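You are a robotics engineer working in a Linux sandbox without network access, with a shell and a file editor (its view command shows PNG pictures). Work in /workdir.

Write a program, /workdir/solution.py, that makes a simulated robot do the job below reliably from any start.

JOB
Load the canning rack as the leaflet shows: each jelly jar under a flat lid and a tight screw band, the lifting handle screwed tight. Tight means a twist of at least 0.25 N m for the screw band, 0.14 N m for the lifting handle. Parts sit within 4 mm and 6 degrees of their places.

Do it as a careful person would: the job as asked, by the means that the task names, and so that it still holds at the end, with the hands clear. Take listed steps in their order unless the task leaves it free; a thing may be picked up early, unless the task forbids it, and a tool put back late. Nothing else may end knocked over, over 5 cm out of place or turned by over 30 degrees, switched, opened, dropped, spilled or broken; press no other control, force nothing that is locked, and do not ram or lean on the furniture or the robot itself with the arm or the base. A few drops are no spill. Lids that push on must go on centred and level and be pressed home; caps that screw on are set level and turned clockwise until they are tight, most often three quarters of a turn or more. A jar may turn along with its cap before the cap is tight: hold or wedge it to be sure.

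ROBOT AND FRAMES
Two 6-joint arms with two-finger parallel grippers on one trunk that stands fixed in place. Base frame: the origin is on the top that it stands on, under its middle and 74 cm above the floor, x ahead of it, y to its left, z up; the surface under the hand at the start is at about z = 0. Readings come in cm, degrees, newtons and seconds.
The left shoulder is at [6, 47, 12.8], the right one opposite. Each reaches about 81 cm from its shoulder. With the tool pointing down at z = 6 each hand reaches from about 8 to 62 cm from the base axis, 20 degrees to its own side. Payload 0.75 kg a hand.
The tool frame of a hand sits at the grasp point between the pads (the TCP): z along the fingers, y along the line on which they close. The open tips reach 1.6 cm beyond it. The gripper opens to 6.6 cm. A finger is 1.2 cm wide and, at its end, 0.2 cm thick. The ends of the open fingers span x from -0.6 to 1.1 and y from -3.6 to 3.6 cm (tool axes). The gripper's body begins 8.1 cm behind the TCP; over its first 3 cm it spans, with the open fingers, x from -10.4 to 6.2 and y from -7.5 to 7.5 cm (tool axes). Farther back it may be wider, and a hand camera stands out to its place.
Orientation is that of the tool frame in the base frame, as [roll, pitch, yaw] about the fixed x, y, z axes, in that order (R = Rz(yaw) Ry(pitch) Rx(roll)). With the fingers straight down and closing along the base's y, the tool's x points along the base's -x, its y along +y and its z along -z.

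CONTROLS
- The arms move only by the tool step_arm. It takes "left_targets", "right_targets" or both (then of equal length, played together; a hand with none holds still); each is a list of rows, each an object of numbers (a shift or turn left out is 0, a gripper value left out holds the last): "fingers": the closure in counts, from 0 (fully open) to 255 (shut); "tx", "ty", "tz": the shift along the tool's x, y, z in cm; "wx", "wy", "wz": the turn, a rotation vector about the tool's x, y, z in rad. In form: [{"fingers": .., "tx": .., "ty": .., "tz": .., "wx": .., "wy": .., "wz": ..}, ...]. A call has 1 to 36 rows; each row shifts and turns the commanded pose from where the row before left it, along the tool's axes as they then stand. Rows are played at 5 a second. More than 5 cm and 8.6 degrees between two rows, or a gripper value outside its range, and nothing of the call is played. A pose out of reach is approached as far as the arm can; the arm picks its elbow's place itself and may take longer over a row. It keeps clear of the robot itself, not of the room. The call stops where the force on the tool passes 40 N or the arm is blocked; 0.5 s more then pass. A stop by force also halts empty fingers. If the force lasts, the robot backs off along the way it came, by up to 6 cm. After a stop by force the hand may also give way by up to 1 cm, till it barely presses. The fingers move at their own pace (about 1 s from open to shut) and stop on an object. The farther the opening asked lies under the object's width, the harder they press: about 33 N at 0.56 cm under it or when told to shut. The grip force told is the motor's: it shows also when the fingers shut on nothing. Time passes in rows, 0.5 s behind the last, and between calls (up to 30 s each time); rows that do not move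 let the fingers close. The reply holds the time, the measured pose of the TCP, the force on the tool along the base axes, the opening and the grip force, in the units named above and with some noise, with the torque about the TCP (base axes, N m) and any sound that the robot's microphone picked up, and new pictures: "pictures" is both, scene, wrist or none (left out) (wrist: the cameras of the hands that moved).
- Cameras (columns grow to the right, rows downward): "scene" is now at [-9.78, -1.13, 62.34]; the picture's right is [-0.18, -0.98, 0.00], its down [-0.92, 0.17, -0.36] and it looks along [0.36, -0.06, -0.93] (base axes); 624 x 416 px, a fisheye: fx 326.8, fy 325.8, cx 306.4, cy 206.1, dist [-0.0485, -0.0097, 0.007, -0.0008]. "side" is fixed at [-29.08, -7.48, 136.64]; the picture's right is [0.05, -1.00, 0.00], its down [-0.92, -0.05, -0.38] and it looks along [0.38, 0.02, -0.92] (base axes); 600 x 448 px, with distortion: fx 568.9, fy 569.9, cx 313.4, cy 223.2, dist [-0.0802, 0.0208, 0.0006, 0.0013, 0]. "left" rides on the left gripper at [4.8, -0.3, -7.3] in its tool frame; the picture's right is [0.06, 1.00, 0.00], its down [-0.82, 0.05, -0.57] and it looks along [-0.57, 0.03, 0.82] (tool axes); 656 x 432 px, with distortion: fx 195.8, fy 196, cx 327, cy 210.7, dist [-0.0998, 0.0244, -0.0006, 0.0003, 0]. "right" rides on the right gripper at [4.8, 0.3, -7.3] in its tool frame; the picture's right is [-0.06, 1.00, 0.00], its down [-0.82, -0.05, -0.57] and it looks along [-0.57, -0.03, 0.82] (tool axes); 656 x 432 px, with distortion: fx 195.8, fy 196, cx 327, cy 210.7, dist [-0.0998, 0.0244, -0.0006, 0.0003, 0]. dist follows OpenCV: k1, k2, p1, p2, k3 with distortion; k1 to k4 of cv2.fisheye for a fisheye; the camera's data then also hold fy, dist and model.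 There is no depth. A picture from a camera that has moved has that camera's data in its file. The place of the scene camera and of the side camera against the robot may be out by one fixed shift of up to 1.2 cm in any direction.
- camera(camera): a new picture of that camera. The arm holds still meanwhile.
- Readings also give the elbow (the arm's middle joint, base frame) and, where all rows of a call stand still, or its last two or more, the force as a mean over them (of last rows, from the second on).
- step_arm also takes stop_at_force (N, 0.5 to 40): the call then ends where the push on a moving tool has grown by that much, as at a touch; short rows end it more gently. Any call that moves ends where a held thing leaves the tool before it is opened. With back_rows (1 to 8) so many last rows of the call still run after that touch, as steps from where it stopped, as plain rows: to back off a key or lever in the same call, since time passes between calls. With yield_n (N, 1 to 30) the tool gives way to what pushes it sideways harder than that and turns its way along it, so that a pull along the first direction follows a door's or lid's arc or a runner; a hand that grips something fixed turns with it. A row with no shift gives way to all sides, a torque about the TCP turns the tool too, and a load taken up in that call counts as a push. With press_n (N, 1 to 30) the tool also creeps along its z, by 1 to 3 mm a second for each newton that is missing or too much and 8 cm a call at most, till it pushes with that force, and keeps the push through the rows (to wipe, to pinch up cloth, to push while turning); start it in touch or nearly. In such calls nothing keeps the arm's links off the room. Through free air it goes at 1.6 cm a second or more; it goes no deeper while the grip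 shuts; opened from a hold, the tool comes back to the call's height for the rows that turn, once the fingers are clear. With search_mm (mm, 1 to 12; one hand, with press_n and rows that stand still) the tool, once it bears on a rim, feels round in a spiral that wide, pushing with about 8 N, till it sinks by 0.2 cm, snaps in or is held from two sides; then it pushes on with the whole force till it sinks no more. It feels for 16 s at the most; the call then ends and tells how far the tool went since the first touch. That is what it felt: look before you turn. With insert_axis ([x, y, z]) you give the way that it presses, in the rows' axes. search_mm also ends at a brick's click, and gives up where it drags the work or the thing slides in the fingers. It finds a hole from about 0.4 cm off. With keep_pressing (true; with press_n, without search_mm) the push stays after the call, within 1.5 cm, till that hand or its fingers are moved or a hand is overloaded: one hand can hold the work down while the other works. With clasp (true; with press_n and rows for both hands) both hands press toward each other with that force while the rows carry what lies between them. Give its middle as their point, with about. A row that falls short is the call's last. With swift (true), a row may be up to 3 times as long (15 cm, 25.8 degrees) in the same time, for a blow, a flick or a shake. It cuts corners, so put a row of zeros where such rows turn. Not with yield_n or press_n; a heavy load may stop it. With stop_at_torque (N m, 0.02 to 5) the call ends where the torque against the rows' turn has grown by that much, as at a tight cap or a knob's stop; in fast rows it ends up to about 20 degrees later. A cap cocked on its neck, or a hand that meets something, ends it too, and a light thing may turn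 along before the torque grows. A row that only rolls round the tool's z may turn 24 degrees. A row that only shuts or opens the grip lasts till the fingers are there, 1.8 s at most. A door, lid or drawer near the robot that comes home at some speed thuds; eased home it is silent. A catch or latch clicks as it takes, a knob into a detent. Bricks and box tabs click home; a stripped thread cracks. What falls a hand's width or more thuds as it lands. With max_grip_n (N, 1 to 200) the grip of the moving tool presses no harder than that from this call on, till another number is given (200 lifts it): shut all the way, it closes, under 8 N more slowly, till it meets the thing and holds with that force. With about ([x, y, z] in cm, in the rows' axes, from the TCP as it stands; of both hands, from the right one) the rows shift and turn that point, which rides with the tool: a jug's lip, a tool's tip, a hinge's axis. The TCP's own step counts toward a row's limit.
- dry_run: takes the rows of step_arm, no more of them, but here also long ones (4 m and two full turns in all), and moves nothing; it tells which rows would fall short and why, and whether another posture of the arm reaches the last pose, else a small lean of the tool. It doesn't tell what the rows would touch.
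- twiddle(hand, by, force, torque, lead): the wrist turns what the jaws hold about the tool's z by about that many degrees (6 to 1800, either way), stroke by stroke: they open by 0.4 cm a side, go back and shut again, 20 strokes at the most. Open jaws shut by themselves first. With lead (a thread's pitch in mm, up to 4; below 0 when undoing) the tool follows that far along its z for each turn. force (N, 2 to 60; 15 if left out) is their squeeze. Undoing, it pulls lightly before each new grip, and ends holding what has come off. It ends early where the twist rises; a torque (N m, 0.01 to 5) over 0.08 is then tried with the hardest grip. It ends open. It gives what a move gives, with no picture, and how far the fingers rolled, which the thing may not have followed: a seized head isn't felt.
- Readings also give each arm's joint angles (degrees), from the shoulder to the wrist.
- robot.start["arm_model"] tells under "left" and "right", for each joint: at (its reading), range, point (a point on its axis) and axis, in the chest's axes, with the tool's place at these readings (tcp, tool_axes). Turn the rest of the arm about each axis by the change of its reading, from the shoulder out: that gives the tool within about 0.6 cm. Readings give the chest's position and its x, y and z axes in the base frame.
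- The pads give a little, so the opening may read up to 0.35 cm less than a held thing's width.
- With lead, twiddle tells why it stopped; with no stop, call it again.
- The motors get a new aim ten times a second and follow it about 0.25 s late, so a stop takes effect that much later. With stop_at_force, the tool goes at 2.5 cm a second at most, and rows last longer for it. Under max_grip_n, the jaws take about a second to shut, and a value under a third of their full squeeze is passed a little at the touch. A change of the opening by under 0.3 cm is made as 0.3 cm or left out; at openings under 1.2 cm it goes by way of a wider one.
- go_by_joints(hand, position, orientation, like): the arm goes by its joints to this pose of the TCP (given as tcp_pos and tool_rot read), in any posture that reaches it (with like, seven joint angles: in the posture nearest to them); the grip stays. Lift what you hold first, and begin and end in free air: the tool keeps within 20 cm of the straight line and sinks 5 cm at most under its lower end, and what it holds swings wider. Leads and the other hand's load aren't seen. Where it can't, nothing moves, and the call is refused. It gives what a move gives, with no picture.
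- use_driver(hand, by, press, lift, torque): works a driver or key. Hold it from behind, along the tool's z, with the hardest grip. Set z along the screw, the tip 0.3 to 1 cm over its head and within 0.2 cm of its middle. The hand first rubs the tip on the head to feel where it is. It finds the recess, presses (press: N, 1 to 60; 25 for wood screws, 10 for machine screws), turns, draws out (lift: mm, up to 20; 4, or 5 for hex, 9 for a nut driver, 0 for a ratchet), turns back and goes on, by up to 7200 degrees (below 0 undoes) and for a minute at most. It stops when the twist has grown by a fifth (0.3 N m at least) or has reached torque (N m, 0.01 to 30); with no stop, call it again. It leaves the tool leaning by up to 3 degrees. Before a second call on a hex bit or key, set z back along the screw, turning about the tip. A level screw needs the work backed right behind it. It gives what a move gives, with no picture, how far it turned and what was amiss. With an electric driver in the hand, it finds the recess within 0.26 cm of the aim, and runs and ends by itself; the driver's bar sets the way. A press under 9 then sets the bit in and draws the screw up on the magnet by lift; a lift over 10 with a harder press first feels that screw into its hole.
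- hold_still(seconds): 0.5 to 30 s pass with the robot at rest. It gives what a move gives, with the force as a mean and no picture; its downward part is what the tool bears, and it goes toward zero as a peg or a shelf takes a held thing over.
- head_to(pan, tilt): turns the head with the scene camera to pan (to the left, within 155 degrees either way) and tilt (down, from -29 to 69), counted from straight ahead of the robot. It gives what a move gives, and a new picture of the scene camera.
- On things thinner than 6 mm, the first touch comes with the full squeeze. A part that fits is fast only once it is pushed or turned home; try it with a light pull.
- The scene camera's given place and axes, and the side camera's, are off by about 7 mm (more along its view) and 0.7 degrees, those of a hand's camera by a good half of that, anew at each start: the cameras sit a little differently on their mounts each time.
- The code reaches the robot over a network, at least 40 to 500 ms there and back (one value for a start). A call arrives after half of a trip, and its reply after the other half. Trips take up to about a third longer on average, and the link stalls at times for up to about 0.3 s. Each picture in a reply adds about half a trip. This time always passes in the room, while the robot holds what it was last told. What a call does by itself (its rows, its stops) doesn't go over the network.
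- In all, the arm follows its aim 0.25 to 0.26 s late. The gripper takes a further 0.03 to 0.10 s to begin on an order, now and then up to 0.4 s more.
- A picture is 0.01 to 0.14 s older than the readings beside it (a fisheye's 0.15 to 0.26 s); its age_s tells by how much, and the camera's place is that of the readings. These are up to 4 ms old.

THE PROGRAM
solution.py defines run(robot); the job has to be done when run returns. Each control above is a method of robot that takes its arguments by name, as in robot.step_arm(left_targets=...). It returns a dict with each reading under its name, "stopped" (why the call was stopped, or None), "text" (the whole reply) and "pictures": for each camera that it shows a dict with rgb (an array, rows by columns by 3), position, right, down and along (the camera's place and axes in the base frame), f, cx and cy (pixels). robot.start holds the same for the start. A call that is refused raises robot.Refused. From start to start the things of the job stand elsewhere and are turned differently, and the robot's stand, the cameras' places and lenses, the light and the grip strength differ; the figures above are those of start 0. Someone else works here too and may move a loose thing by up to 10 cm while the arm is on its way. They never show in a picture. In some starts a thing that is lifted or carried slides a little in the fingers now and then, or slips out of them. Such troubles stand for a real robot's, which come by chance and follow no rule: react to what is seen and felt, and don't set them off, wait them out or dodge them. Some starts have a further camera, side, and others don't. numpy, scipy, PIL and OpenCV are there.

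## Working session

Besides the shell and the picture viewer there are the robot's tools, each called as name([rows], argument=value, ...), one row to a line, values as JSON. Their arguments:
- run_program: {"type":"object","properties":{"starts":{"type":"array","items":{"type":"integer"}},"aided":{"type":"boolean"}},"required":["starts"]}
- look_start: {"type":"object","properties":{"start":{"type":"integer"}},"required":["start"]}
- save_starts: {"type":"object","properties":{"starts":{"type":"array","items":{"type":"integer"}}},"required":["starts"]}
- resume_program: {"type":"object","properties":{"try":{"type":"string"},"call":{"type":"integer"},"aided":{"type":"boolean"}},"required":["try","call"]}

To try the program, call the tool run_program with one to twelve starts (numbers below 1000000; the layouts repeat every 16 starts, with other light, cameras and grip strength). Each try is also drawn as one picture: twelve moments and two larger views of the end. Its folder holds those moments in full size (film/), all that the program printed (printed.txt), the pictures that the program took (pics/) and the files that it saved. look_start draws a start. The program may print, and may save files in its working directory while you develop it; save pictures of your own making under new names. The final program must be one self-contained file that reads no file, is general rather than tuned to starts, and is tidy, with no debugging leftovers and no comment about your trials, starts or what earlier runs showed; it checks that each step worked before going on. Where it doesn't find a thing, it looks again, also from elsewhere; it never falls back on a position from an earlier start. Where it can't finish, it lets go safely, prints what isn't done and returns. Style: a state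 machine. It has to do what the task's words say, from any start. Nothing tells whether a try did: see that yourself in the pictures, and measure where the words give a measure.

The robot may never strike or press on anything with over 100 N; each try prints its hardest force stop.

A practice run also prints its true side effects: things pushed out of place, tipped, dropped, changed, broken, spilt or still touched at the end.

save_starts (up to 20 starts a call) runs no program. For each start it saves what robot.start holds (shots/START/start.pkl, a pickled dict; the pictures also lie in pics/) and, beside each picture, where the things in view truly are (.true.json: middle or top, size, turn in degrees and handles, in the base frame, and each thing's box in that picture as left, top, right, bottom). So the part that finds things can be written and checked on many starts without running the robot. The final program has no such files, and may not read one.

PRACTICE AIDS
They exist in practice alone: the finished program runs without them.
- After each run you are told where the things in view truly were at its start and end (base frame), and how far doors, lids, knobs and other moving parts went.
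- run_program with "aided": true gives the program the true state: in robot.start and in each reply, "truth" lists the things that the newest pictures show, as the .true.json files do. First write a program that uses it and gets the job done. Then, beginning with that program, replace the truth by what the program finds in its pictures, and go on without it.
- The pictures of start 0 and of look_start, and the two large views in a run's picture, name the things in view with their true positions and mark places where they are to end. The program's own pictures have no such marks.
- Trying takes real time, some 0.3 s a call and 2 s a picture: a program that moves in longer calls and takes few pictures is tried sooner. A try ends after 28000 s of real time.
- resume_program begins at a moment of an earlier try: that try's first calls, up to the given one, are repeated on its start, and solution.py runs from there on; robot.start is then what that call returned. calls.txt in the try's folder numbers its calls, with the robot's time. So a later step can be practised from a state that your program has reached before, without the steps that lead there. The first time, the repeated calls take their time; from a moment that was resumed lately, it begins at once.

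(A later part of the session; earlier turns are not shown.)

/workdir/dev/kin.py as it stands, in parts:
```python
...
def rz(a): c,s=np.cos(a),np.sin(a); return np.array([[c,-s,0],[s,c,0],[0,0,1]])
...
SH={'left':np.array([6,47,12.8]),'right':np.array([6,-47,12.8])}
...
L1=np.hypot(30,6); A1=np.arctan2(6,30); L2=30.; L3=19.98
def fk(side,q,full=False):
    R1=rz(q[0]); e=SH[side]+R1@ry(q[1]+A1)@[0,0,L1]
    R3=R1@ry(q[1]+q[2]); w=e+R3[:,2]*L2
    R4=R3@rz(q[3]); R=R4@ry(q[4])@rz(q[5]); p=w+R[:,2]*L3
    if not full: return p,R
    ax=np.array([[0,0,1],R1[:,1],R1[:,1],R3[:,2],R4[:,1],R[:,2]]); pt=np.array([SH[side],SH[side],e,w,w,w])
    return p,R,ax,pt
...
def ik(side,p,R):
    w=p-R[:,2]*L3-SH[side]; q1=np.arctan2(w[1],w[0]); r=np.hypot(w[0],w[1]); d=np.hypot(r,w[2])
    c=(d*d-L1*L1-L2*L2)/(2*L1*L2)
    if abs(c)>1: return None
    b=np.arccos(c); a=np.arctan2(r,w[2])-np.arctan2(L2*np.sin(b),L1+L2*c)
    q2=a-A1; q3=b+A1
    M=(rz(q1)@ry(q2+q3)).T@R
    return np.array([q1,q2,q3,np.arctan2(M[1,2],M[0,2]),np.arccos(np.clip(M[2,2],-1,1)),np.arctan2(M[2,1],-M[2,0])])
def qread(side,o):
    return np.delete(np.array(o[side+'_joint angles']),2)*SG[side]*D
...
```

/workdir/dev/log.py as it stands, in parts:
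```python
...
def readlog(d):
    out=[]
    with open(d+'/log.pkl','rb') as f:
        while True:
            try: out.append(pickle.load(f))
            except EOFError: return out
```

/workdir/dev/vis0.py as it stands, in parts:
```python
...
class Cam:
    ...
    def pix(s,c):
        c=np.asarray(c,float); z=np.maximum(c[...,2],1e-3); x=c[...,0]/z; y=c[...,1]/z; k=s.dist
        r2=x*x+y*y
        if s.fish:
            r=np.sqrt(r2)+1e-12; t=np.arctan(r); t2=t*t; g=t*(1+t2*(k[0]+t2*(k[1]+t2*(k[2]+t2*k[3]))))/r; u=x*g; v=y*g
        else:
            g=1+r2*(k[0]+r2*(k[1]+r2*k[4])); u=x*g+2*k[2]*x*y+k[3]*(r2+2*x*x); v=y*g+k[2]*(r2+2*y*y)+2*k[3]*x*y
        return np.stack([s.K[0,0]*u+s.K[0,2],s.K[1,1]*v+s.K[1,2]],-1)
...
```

View /workdir/pics/b.png

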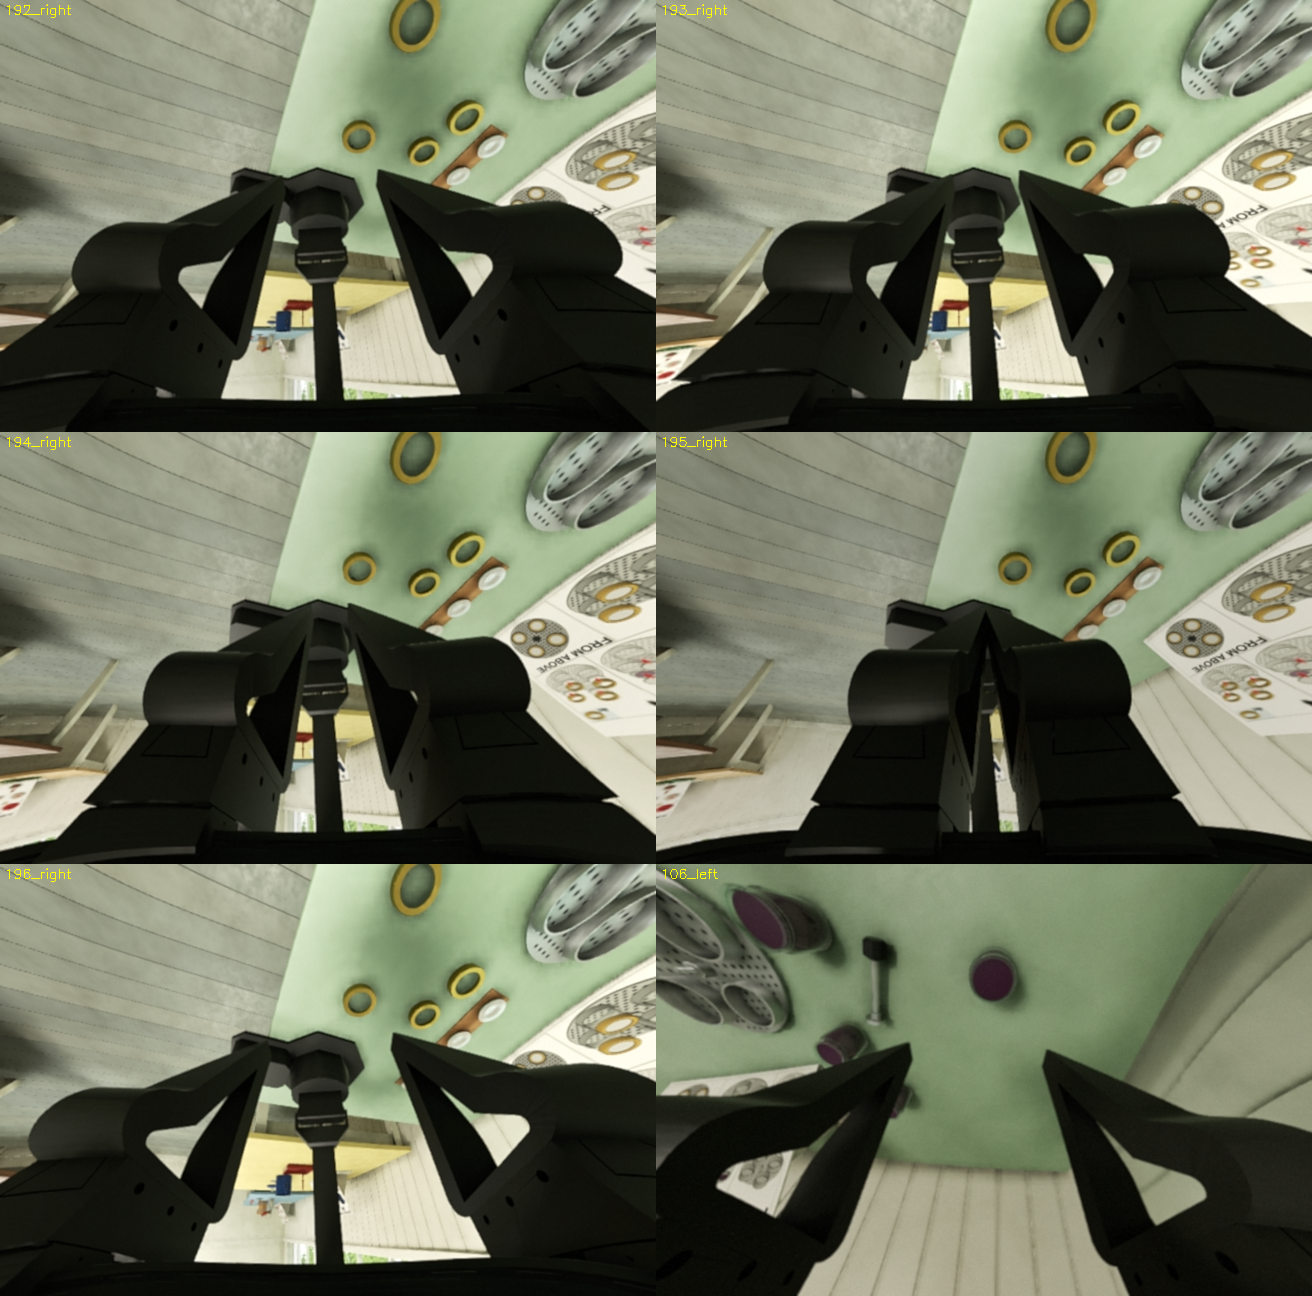

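View /workdir/pics/c.png

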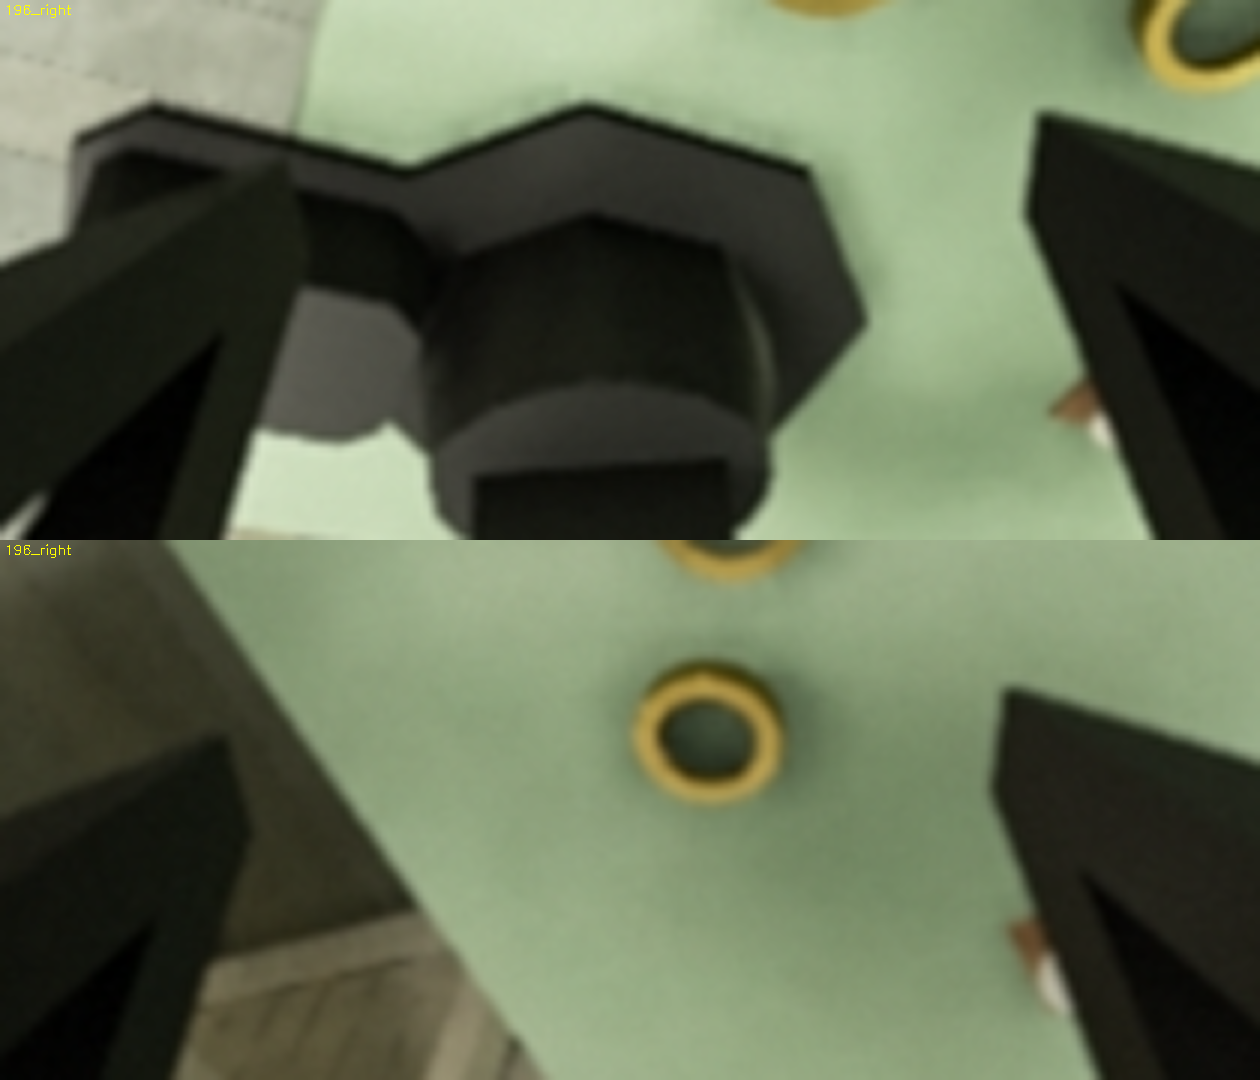

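```bash
cd /workdir; python3 - <<'E'
import sys; sys.path.insert(0,'dev')
from kin import *; from log import *
np.set_printoptions(precision=1,suppress=True,linewidth=200)
L=readlog('runs/004_start7')
for n,k,o in L:
    if n=='step_arm': last=o
    if n=='cmd' and k['side']=='right' and k['tag']!='stair':
        s='right'; extra={a:b for a,b in last.items() if a not in L[0][2] and 'mean' not in a}
        print(k['p'],np.array(last[s+'_tcp_pos'])-k['p'],ik(s,k['p'],k['R'])/D,qread(s,last)/D,last['stopped'],extra)
E
```

```text
[ 30.  -42.3  22. ] [ 0.   0.1 -0.1] [ 11.1 -21.7 113.5   0.   88.3  11.1] [ 11.  -20.9 113.    0.3  89.   10.9] None {"right joints allow a turn about the tool's z of": [160.0, -180.0]}
[ 30. -15.  15.] [-0.2 -0.5  0.3] [53.1  9.2 93.3  0.  77.5 53.1] [52.9  8.4 93.8  0.  78.1 52.9] None {"right joints allow a turn about the tool's z of": [120.0, -220.0]}
[31.2 -0.7 15.9] [ 0.2 -0.   0.3] [ 58.9  39.3  44.    6.8  98.8 122. ] [ 58.8  39.7  42.9   6.4  99.3 121.8] None {"right joints allow a turn about the tool's z of": [50.0, -290.0]}
[25.9 -0.7 15.7] [0.2 0.  0.2] [ 62.   46.8  32.5  13.4 115.8  41.3] [ 61.8  47.   31.7  13.2 116.   41.5] None {"right joints allow a turn about the tool's z of": [130.0, -210.0]}
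[26.4 -3.7 12.9] [ 0.2 -0.1 -1. ] [53.1 13.8 98.  36.6 54.1 96.2] [53.  15.4 97.4 35.9 54.6 96.3] None {"right joints allow a turn about the tool's z of": [80.0, -270.0]}
[27.7 -7.7 12.4] [ 0.3 -0.   0.3] [57.4 27.3 72.   8.4 91.9 79.6] [57.  27.3 71.6  8.6 92.  79.8] None {"right joints allow a turn about the tool's z of": [90.0, -250.0]}
[28.9 -5.7 14.2] [-0.1 -0.1 -1.2] [ 58.3  25.8  70.3   6.5  87.1 -42.1] [ 58.5  27.4  70.1   6.1  87.6 -41.7] None {"right joints allow a turn about the tool's z of": [210.0, -130.0]}
[27.3 -0.5 13.4] [ 0.1 -0.   0.1] [ 57.2  42.3  46.6  22.2 102.6  85.4] [ 57.1  42.9  45.4  22.1 103.3  85.2] None {"right joints allow a turn about the tool's z of": [90.0, -260.0]}
[26.7 -5.5 14. ] [ 0.2  0.  -1.2] [ 65.   23.3  74.4  -3.5  84.4 139.8] [ 64.9  25.1  73.9  -3.7  84.6 139.5] None {"right joints allow a turn about the tool's z of": [30.0, -310.0]}
[25.7 -5.4 12.3] [ 0.2 -0.1  0.2] [ 65.   38.7  54.4  -0.7 108.6  -7. ] [ 64.8  38.7  54.1  -1.  108.8  -6.8] None {"right joints allow a turn about the tool's z of": [180.0, -160.0]}
[30.5 -2.4 14.1] [ 0.2  0.  -1.1] [ 53.2  15.2  93.1  28.1  48.8 124. ] [ 52.9  17.   92.2  28.2  49.7 123.8] None {"right joints allow a turn about the tool's z of": [50.0, -300.0]}
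[28.5  2.1 15.8] [ 0.2 -0.   0.1] [ 67.3  48.   28.2  -5.4 107.9 158.8] [ 67.1  48.5  27.   -5.6 108.5 158.3] None {"right joints allow a turn about the tool's z of": [10.0, -330.0]}
[30.   0.7 11.7] [ 0.  -0.1 -1.6] [ 58.6  37.4  56.1  12.7  85.9 126.2] [ 58.6  39.4  55.6  12.4  86.1 126.4] None {"right joints allow a turn about the tool's z of": [40.0, -300.0]}
[28.2 -1.4 15.8] [ 0.3 -0.1  0.2] [ 63.   39.7  43.7   2.9 105.  154.7] [ 62.8  40.   42.7   2.7 105.5 154.3] None {"right joints allow a turn about the tool's z of": [20.0, -330.0]}
[31.3 -7.3 11.1] [-2.4  5.1  2.7] [ 61.3  43.1  49.5  -9.5 110.6 -30.3] [ 63.2  38.7  49.3  -0.5 100.9 173.9] None {'right hand out of reach, approached as far as the arm can': 'row 4 (row 4: joint 6 at its end (1 is at the shoulder); short by 0.3 cm and 6.0 degrees)', "right joints allow a turn about the tool's z of": [0.0, -350.0]}
[28.8  0.9 12.3] [ 0.  -3.1  1.4] [ 61.5  40.6  48.6   8.1  94.  138. ] [ 63.2  38.5  49.7  -0.5 100.6 173.9] None {'right hand out of reach, approached as far as the arm can': 'row 1 (row 1: joint 6 at its end (1 is at the shoulder); short by 0.3 cm and 7.0 degrees)', "right joints allow a turn about the tool's z of": [0.0, -350.0]}
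[29.3 -3.3 11.2] [-2.4 -2.6  2.3] [ 66.4  28.2  72.6 -11.4  78.  110.6] [ 70.2  34.6  60.3 -17.3 103.1 146.2] None {"right joints allow a turn about the tool's z of": [30.0, -320.0]}
[31.6  0.2 11.1] [-1.  -4.8  2.2] [ 59.5  37.7  55.9   5.5  84.6 115.7] [ 62.2  32.3  61.3  -5.8  92.3 154. ] None {"right joints allow a turn about the tool's z of": [20.0, -330.0]}
[32.4 -5.  12.7] [-4.1 -3.9  3.2] [60.7 20.3 82.9 -7.9 64.6 -1.1] [ 69.2  21.2  77.1 -21.5  89.7  40.5] None {"right joints allow a turn about the tool's z of": [130.0, -210.0]}
[31.5 -1.  11.4] [-1.7 -4.4  3.5] [ 58.9  35.9  58.4   5.4  85.1 131.9] [ 62.3  29.7  62.6  -5.2  93.7 171.1] None {"right joints allow a turn about the tool's z of": [0.0, -340.0]}
[23.9 -1.6 11.5] [ 1.1 -1.1  2.7] [ 72.9  38.9  54.6 -11.1 100.4 -14.2] [ 67.9  51.2  28.6  -3.4 125.2  56.1] None {'right hand out of reach, approached as far as the arm can': 'row 18 (row 18: joint 5 at its end (1 is at the shoulder); short by 0.3 cm and 4.0 degrees)', "right joints allow a turn about the tool's z of": [110.0, -230.0]}
[30.9 -5.4 15.6] [-8.2 -3.8  3.2] [ 58.9  43.5  38.7   0.5 116.2  31.4] [ 63.9  20.5  71.    4.9 102.3 111.2] None {"right joints allow a turn about the tool's z of": [60.0, -280.0]}
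[27.8 -1.1 13.9] [-2.  -5.1  3.7] [ 60.   27.9  68.1  12.   79.9 103. ] [ 68.6  17.8  76.6 -10.3  84.4 173.9] None {'right hand out of reach, approached as far as the arm can': 'row 10 (row 10: joint 6 at its end (1 is at the shoulder); short by 0.3 cm and 5.0 degrees)', "right joints allow a turn about the tool's z of": [0.0, -350.0]}
[23.4 -0.6 13.8] [ 0.9 -1.6  3. ] [ 68.3  37.4  51.8   2.9 100.8 -24.2] [ 68.   37.4  46.4  -0.3 108.9  38.8] None {"right joints allow a turn about the tool's z of": [130.0, -210.0]}
[23.4 -0.6 13.8] [ 0.8 -1.5  2.3] [69.5 28.6 66.2  0.  85.2 69.5] [ 71.9  36.1  50.4 -10.  105.5 132.2] None {"right joints allow a turn about the tool's z of": [40.0, -300.0]}
[ 30.  -42.3  22. ] [-35.   21.1   3. ] [ 11.1 -21.7 113.5   0.   88.3  11.1] [113.3  -4.6  92.7  -0.3 107.9 174.2] None {'right hand out of reach, approached as far as the arm can': 'row 13 (row 13: joint 6 at its end (1 is at the shoulder); short by 1.2 cm and 0.0 degrees)', "right joints allow a turn about the tool's z of": [0.0, -350.0]}
```

```bash
cd /workdir
cat > dev/an7.py <<'E'
import sys,pickle; sys.path.insert(0,'dev')
from vis0 import *
np.set_printoptions(precision=2,suppress=True,linewidth=200)
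data=pickle.load(open('dev/cal1.pkl','rb'))
groups={}
for d in data: groups.setdefault((d['run'],d['side']),[]).append(d)
def mount(s):
    sg=1 if s=='left' else -1
    return np.array([4.77,-0.3*sg,-7.35]), Rot.from_rotvec(np.array([-28.08,-26.42,83.6] if sg>0 else [-26.86,-28.51,90.17])*D).as_matrix()
def line(img,a,b,w):
    a=np.array(a,float); b=np.array(b,float); t=(b-a)/np.linalg.norm(b-a); n=np.array([-t[1],t[0]]); pts=[]
    for u in np.linspace(0,1,20):
        s=np.arange(-w,w+.01,.25); P=a+(b-a)*u+s[:,None]*n
        v=ndi.map_coordinates(img,P[:,::-1].T,order=3); g=np.abs(np.gradient(v)); k=np.argmax(g)
        ww=np.clip(g-g.max()*.4,0,None); pts.append(a+(b-a)*u+n*(ww@s/ww.sum()))
    return np.array(pts)
out={}
for (run,s),g in groups.items():
    img=np.percentile([d['o']['pictures'][s]['rgb'][...,1] for d in g],80,axis=0).astype(np.float32)
    cam=Cam(g[0]['o']['pictures'][s]); dark=img<70; dark[:140]=False; dark[260:]=False
    res=[]
    for sg in (-1,1):
        m=dark.copy()
        if sg<0: m[:,328:]=False
        else: m[:,:328]=False
        y,x=np.nonzero(m); k=np.argmin(y+sg*x*1.0); A=np.array([x[k],y[k]],float)
        k=np.argmin(sg*(x+ (0.06 if s=='left' else -0.06)*y)-0.1*y); B=np.array([x[k],y[k]],float)
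        y1=np.nonzero(m[:,int(A[0]+sg*40)])[0].min(); C=np.array([A[0]+sg*40,y1])
        xs=np.nonzero(m[int(B[1]+45)])[0]; E=np.array([xs.min() if sg>0 else xs.max(),B[1]+45])
        segs=[line(img,A+(C-A)*.15,C,4),line(img,A+(B-A)*.25,A+(B-A)*.75,4),line(img,B+(E-B)*.15,E,4)]
        res.append([cam.rays(p) for p in segs])
        ls=[np.linalg.svd(r)[2][-1] for r in res[-1]]
        print(run[-7:],s,sg,A,B,[cam.pix(c/c[2]) for c in (np.cross(ls[0],ls[1]),np.cross(ls[1],ls[2]))])
    out[run,s]=res
# joint fit: kinematics + finger edges
def model(m,sg,w=6.6):
    A=np.array([m[0],sg*(w/2+m[1]),1.6]); B=np.array([m[2],sg*(w/2+m[1]),1.6+m[3]])
    return [(A,A+np.array([m[4],sg*m[5],-1])),(A,B),(B,B+np.array([m[6],sg*m[7],-1]))]
keys=list(groups); pre={}
for key in keys:
    s=key[1]; mp,mR=mount(s); pre[key]=[]
    for d in groups[key]:
        if d['sc'][1][0]<2.5: continue
        c=Cam(d['o']['pictures'][s]); R=c.R@mR.T; pre[key].append((ik(s,c.p-R@mp,R),d['p']-[0,0,.3],d['R']))
def grav(s,q):
    p,R,ax,pt=fk(s,q,True)
    com=[(SH[s]+pt[2])/2,(pt[2]+pt[3])/2,pt[3]+R[:,2]*9]; m=[0.8,0.8,0.9]; t=np.zeros(6)
    for c,mm,first in zip(com,m,(2,4,6)):
        for j in range(first): t[j]+=ax[j]@np.cross((c-pt[j])/100,[0,0,-9.81*mm])
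    return t
GR={k:[grav(k[1],q) for q,_,_ in pre[k]] for k in keys}
pickle.dump((keys,pre,out,GR,{k:groups[k][0]['rack'] for k in keys}),open('dev/cal2.pkl','wb'))
E
python3 dev/an7.py
cat > dev/an8.py <<'E'
import sys,pickle; sys.path.insert(0,'dev')
from kin import *
from scipy.optimize import least_squares
np.set_printoptions(precision=2,suppress=True,linewidth=200)
keys,pre,edges,GR,racks=pickle.load(open('dev/cal2.pkl','rb'))
def mount(s):
    sg=1 if s=='left' else -1
    return np.array([4.77,-0.3*sg,-7.35]), Rot.from_rotvec(np.array([-28.08,-26.42,83.6] if sg>0 else [-26.86,-28.51,90.17])*D).as_matrix()
def model(m,sg,w=6.6):
    A=np.array([m[0],sg*(w/2+m[1]),1.6]); B=np.array([m[2],sg*(w/2+m[1]),1.6+m[3]])
    return [(A,A+np.array([m[4],sg*m[5],-1])),(A,B),(B,B+np.array([m[6],sg*m[7],-1]))]
def RV(v): return Rot.from_rotvec(v).as_matrix()
def RB(ax,a):
    v=np.zeros((len(a),3)); v[:,ax]=a; return RV(v)
def fkv(s,q,l):
    R1=RB(2,q[:,0]); e=SH[s]+(R1@RB(1,q[:,1]+A1))[:,:,2]*(L1+l[0]); R3=R1@RB(1,q[:,1]+q[:,2]); w=e+R3[:,:,2]*(L2+l[1])
    R=R3@RB(2,q[:,3])@RB(1,q[:,4])@RB(2,q[:,5]); return w+R[:,:,2]*(L3+l[2]),R
mode=sys.argv[1]; N=30
m0=np.array([.6,0,-.6,0,.4,.4,0,0]); 
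arr={k:[np.array([x[i] for x in pre[k]]) for i in range(3)]+[np.array(GR[k])] for k in keys}
def f(X,show=False):
    m=m0+X[:8]; scale=1+X[8]/100; pz=0.4+X[9]; r=[X[:8]/[.3,.2,.3,.05,.5,.5,.3,.2]*.3,[X[8]/2,X[9]/.3]]
    for i,k in enumerate(keys):
        x=X[10+N*i:10+N*(i+1)]; s=k[1]; mp,mR=mount(s); mp=mp+x[6:9]; mR=RV(x[9:12]*D)@mR
        Q,P,RR,G=arr[k]; rack=racks[k]; W=rz((rack['yaw']+45)%90*D-45*D+x[14]*D)
        dq=x[:6]*D+0*Q
        if 'g' in mode: dq[:,1:5]+=x[15:19]*D*(G[:,1:5]-[7.5,3.7,0,0])
        if 'b' in mode: dq[:,3:5]+=x[19:21]*D*np.tanh(G[:,3:5]/0.03)
        p,R=fkv(s,Q+dq,x[21:24]*('l' in mode))
        if 't' in mode: T=RV(np.r_[x[24:26],0]*D); p=(p-SH[s])@T.T+SH[s]+x[26:29]; R=T@R
        pw=(P*scale)@W.T+[rack['centre'][0]+x[12],rack['centre'][1]+x[13],pz]
        e1=(pw-p-R@mp)/0.03; e2=Rot.from_matrix(W@RR@(R@mR).transpose(0,2,1)).as_rotvec()/D/0.06
        e3=[]
        for sg,segs in zip((-1,1),edges[k]):
            for (a,b),rays in zip(model(m,sg),segs):
                n=np.cross(a-mp,b-mp)@mR; n/=np.linalg.norm(n[:2]); e=rays@n*196; e3+=[e[:10].mean()/.15,e[10:].mean()/.15]
        r+=[e1.ravel(),e2.ravel(),e3,x/np.r_[[1.5]*3,[3]*3,[.4]*3,[.4]*3,.03,.03,.3,.3,.3,1,1,.3,.3,.2,.2,.2,.4,.4,.3,.3,.3,1]]
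        if show:
            print(k[0][-7:],s,'mm',e1.std(0)*.3,'deg',e2.std(0)*.06,'edge px %.2f'%(np.std(e3)*.15))
            print('    off',x[:6],'mnt',x[6:12],'rack',x[12:15]); print('    g',x[15:19],'b',x[19:21],'l',x[21:24],'t',x[24:29])
    if show: print('finger',m,'pitch',1.2*scale,'plate',pz)
    return np.concatenate(r)
r=least_squares(f,np.zeros(10+N*len(keys)),loss='soft_l1',f_scale=2,max_nfev=15); print('MODE',mode,r.cost); f(r.x,True)
E
for m in x gblt; do python3 dev/an8.py $m; done; for m in g b l t gb; do python3 dev/an8.py $m | grep MODE; done
```

```text
_start0 left -1 [270. 172.] [272. 188.] [array([270.69, 169.78]), array([272.6 , 188.08])]
_start0 left 1 [401. 179.] [396. 195.] [array([400.45, 177.49]), array([395.48, 194.47])]
_start0 right -1 [253. 178.] [257. 196.] [array([253.39, 175.91]), array([258.35, 193.85])]
_start0 right 1 [388. 169.] [386. 187.] [array([387.48, 167.23]), array([385.36, 186.66])]
_start7 left -1 [252. 179.] [255. 196.] [array([252.74, 177.06]), array([256.16, 195.71])]
_start7 left 1 [391. 186.] [387. 205.] [array([390.36, 184.37]), array([385.67, 201.94])]
_start7 right -1 [266. 177.] [269. 196.] [array([266.69, 175.06]), array([270.83, 191.86])]
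_start7 right 1 [394. 169.] [391. 186.] [array([392.45, 167.52]), array([390.17, 185.14])]
start14 left -1 [256. 176.] [259. 194.] [array([257.18, 174.17]), array([259.98, 193.15])]
start14 left 1 [395. 184.] [391. 202.] [array([394.25, 181.73]), array([389.43, 199.42])]
start14 right -1 [256. 183.] [260. 200.] [array([256.73, 181.25]), array([261.38, 198.21])]
start14 right 1 [388. 175.] [386. 193.] [array([386.86, 173.5 ]), array([384.74, 191.49])]
MODE x 14029.105345441556
_start0 left mm [0.6  1.04 0.97] deg [0.57 0.37 0.21] edge px 1.30
    off [-0.02  0.15  0.28 -0.38  0.52  0.64] mnt [ 0.21 -0.39 -0.43 -0.2   0.13  0.65] rack [-0.5  -0.29  0.62]
    g [-0.  0.  0. -0.] b [0. 0.] l [ 0. -0. -0.] t [ 0. -0.  0.  0. -0.]
_start0 right mm [0.86 0.38 0.4 ] deg [0.2  0.3  0.07] edge px 0.68
    off [-0.33  0.01 -0.09  0.32 -0.23  0.69] mnt [-0.1   0.39  0.03  0.14  0.18  0.66] rack [ 0.27 -0.07  0.63]
    g [ 0.  0. -0. -0.] b [-0. -0.] l [ 0. -0. -0.] t [ 0. -0. -0.  0.  0.]
_start7 left mm [1.23 1.37 2.3 ] deg [0.49 0.64 0.68] edge px 0.85
    off [-0.66 -0.23 -0.44 -0.26 -0.7   0.52] mnt [0.25 0.35 0.48 0.27 0.07 0.48] rack [0.28 0.03 0.34]
    g [ 0. -0.  0.  0.] b [0. 0.] l [0. 0. 0.] t [-0.  0.  0. -0.  0.]
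_start7 right mm [1.34 0.51 1.95] deg [0.54 0.58 0.45] edge px 0.88
    off [-0.02  0.21  0.11 -0.72  0.07  0.66] mnt [ 0.28 -0.09 -0.52 -0.07 -0.49  0.69] rack [ 0.35 -0.5   0.6 ]
    g [ 0. -0. -0. -0.] b [-0. -0.] l [ 0.  0. -0.] t [-0. -0.  0. -0. -0.]
start14 left mm [1.73 1.36 1.16] deg [0.57 0.5  0.19] edge px 1.02
    off [-0.02 -0.17 -0.38 -0.1  -0.73 -0.72] mnt [ 0.16 -0.03  0.48  0.05 -0.13 -0.7 ] rack [ 0.62  0.31 -0.69]
    g [-0. -0.  0.  0.] b [0. 0.] l [-0.  0. -0.] t [-0.  0. -0.  0.  0.]
start14 right mm [1.2  0.99 2.08] deg [0.47 0.27 0.46] edge px 1.07
    off [-0.58 -0.31 -0.04  0.45  0.29 -0.04] mnt [ 0.3   0.25 -0.17 -0.    0.14 -0.04] rack [-0.37  0.48 -0.  ]
    g [0. 0. 0. 0.] b [0. 0.] l [0. 0. 0.] t [0. 0. 0. 0. 0.]
finger [ 0.86  0.07 -0.29  0.13  0.09  0.86 -0.23  0.04] pitch 1.1993825202734147 plate 0.8313315017337719
MODE gblt 8245.26778793593
_start0 left mm [0.71 1.22 1.03] deg [0.45 0.39 0.21] edge px 0.73
    off [-0.27  0.23  0.29 -0.47  0.52  0.76] mnt [ 0.21 -0.41 -0.38 -0.25  0.02  0.77] rack [-0.29 -0.14  0.65]
    g [-0.06  0.07 -0.06  0.01] b [-0.09  0.06] l [ 0.04 -0.06 -0.11] t [-0.06  0.58  0.36  0.21  0.18]
_start0 right mm [0.95 0.38 0.35] deg [0.17 0.18 0.09] edge px 0.70
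    off [-0.48 -0.03 -0.08  0.27 -0.15  0.86] mnt [-0.07  0.4   0.01  0.18  0.18  0.82] rack [ 0.2  -0.06  0.73]
    g [ 0.02 -0.02 -0.03  0.02] b [-0.06  0.09] l [-0.03 -0.02 -0.02] t [ 0.11  0.09 -0.25  0.1  -0.06]
_start7 left mm [1.24 1.46 1.56] deg [0.66 0.47 0.64] edge px 0.58
    off [-0.58 -0.44 -0.63 -0.4  -0.9   0.61] mnt [0.28 0.37 0.43 0.29 0.1  0.53] rack [0.11 0.02 0.4 ]
    g [ 0.14 -0.08  0.04 -0.01] b [ 0.29 -0.15] l [-0.2   0.07  0.17] t [-0.5   0.06 -0.18 -0.06 -0.41]
_start7 right mm [1.42 0.57 1.56] deg [0.44 0.65 0.4 ] edge px 0.74
    off [-0.23  0.08  0.07 -0.95  0.04  0.76] mnt [ 0.32 -0.08 -0.57 -0.1  -0.47  0.79] rack [ 0.24 -0.17  0.59]
    g [ 0.05 -0.02  0.06 -0.01] b [ 0.18 -0.01] l [0.03 0.09 0.  ] t [-0.54 -0.84 -0.31  0.24  0.  ]
start14 left mm [1.08 1.34 0.71] deg [0.47 0.37 0.21] edge px 1.32
    off [ 0.35 -0.38 -0.53 -0.18 -0.8  -0.97] mnt [ 0.15 -0.08  0.45 -0.06 -0.08 -0.96] rack [ 0.44  0.19 -0.87]
    g [ 0.08 -0.08 -0.    0.01] b [-0.04  0.01] l [-0.16  0.01  0.15] t [-0.32 -0.22 -0.51 -0.26 -0.37]
start14 right mm [0.82 1.13 1.59] deg [0.36 0.22 0.42] edge px 0.57
    off [-0.4   0.01  0.08  0.71  0.26 -0.04] mnt [ 0.37  0.26 -0.26 -0.06  0.13 -0.01] rack [-0.24  0.21  0.02]
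    g [ 0.02 -0.   -0.04 -0.04] b [-0.13 -0.24] l [-0.02 -0.11 -0.13] t [ 0.34  0.6   0.31 -0.28  0.19]
finger [ 0.87  0.11 -0.24  0.13  0.05  0.77 -0.4   0.09] pitch 1.1995344718440324 plate 0.8678820366968725
MODE g 5515.822896256677
MODE b 14149.469974617772
MODE l 10208.148263707302
MODE t 5628.65714020777
MODE gb 13220.64000502137
```

```bash
cd /workdir; sed -i "s/r=least_squares(f,np.zeros(10+N\*len(keys)),loss='soft_l1',f_scale=2,max_nfev=15)/r=least_squares(f,np.zeros(10+N*len(keys)),method='lm',max_nfev=2000)/" dev/an8.py; for m in x gblt; do python3 dev/an8.py $m; done; for m in g b l t gb; do python3 dev/an8.py $m | grep MODE; done
```

```text
MODE x 671.402977760145
_start0 left mm [0.28 0.38 0.3 ] deg [0.06 0.05 0.05] edge px 0.05
    off [ 0.99 -0.02 -0.02 -1.42  1.49  3.51] mnt [ 0.23 -0.53 -0.3  -0.4  -0.24 -0.2 ] rack [-0.04  0.08  0.24]
    g [0. 0. 0. 0.] b [0. 0.] l [0. 0. 0.] t [0. 0. 0. 0. 0.]
_start0 right mm [0.34 0.21 0.25] deg [0.06 0.08 0.04] edge px 0.07
    off [-0.01 -0.11 -0.03  0.65 -0.25  2.39] mnt [-0.05  0.36 -0.08  0.05  0.11  0.41] rack [0.05 0.09 0.16]
    g [0. 0. 0. 0.] b [0. 0.] l [0. 0. 0.] t [0. 0. 0. 0. 0.]
_start7 left mm [0.36 0.54 0.46] deg [0.07 0.09 0.03] edge px 0.06
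    off [-0.49 -0.63  0.59 -1.75 -3.44  3.65] mnt [ 0.32  0.25  0.38 -0.15 -0.18  0.06] rack [ 0.19 -0.36 -1.26]
    g [0. 0. 0. 0.] b [0. 0.] l [0. 0. 0.] t [0. 0. 0. 0. 0.]
_start7 right mm [0.28 0.29 0.24] deg [0.07 0.07 0.05] edge px 0.08
    off [ 1.29  0.3  -0.32 -3.4  -0.11  3.28] mnt [ 0.31 -0.13 -0.71 -0.04 -0.21  0.32] rack [-0.03 -0.07  0.29]
    g [0. 0. 0. 0.] b [0. 0.] l [0. 0. 0.] t [0. 0. 0. 0. 0.]
start14 left mm [0.23 0.39 0.44] deg [0.07 0.04 0.04] edge px 0.09
    off [-0.93 -0.53  0.39  0.03 -2.46 -4.11] mnt [ 0.15  0.04  0.28 -0.2   0.14 -0.02] rack [ 0.16 -0.28 -1.31]
    g [0. 0. 0. 0.] b [0. 0.] l [0. 0. 0.] t [0. 0. 0. 0. 0.]
start14 right mm [0.24 0.25 0.33] deg [0.05 0.1  0.04] edge px 0.06
    off [-1.9  -0.32 -0.26  3.59  2.33 -0.11] mnt [ 0.35  0.23 -0.2  -0.32 -0.02  0.13] rack [-0.05 -0.06 -1.26]
    g [0. 0. 0. 0.] b [0. 0.] l [0. 0. 0.] t [0. 0. 0. 0. 0.]
finger [ 0.82  0.08 -0.24  0.03  0.2   0.44 -0.32  0.08] pitch 1.2016106434881317 plate 0.9843839263717581
MODE gblt 285.24151368642276
_start0 left mm [0.26 0.35 0.16] deg [0.04 0.05 0.02] edge px 0.05
    off [ 0.86 -0.34  0.13 -1.65  1.44  3.51] mnt [ 0.21 -0.53 -0.37 -0.38 -0.25 -0.21] rack [-0.    0.    0.14]
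    g [ 0.03 -0.04 -0.26  0.16] b [-0.02 -0.04] l [-0.09 -0.07  0.03] t [ 0.33 -0.1   0.29 -0.14 -0.13]
_start0 right mm [0.3  0.21 0.21] deg [0.04 0.07 0.03] edge px 0.06
    off [-0.08 -0.01 -0.3   0.61 -0.34  2.39] mnt [-0.07  0.37 -0.14  0.06  0.09  0.42] rack [0.   0.   0.08]
    g [-0.05 -0.16 -0.3  -0.19] b [-0.01 -0.04] l [ 0.02 -0.1   0.02] t [-0.19  0.13 -0.14 -0.09 -0.11]
_start7 left mm [0.2  0.35 0.28] deg [0.07 0.08 0.04] edge px 0.05
    off [ 0.18  0.09 -0.06 -1.84 -3.46  3.64] mnt [ 0.3   0.24  0.31 -0.16 -0.18  0.04] rack [ 0.01 -0.   -0.56]
    g [-0.02  0.14  0.16 -0.35] b [-0.04  0.01] l [-0.1  -0.16 -0.  ] t [-0.01 -0.11 -0.74  0.14  0.04]
_start7 right mm [0.27 0.28 0.21] deg [0.05 0.06 0.03] edge px 0.05
    off [ 1.12  0.19 -0.4  -3.36 -0.3   3.31] mnt [ 0.29 -0.13 -0.77 -0.04 -0.22  0.31] rack [ 0.   -0.    0.09]
    g [-0.06 -0.2  -0.39 -0.13] b [ 0.   -0.02] l [ 0.04 -0.07  0.04] t [-0.38  0.13 -0.12  0.09 -0.03]
start14 left mm [0.19 0.27 0.15] deg [0.04 0.04 0.02] edge px 0.04
    off [-0.21 -0.56 -0.04  0.2  -2.32 -4.06] mnt [ 0.14  0.03  0.2  -0.21  0.13 -0.04] rack [ 0.01  0.   -0.65]
    g [ 0.04 -0.07 -0.04  0.22] b [-0.   -0.03] l [-0.11 -0.08  0.06] t [ 0.19  0.3  -0.78 -0.07 -0.08]
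start14 right mm [0.22 0.22 0.19] deg [0.05 0.05 0.04] edge px 0.05
    off [-1.18  0.18 -0.3   3.3   2.28 -0.18] mnt [ 0.34  0.23 -0.26 -0.33 -0.06  0.14] rack [-0.01  0.   -0.48]
    g [-0.04 -0.08 -0.18 -0.27] b [-0.   -0.01] l [-0.03 -0.1   0.01] t [ 0.51  0.06  0.6  -0.09 -0.17]
finger [ 0.77  0.1  -0.29  0.01  0.21  0.41 -0.3   0.07] pitch 1.1980675801409637 plate 0.8800262613438841
MODE g 594.8139332927051
MODE b 634.4280201863974
MODE l 428.5323904763832
MODE t 338.0735372106081
MODE gb 588.9372913298831
```

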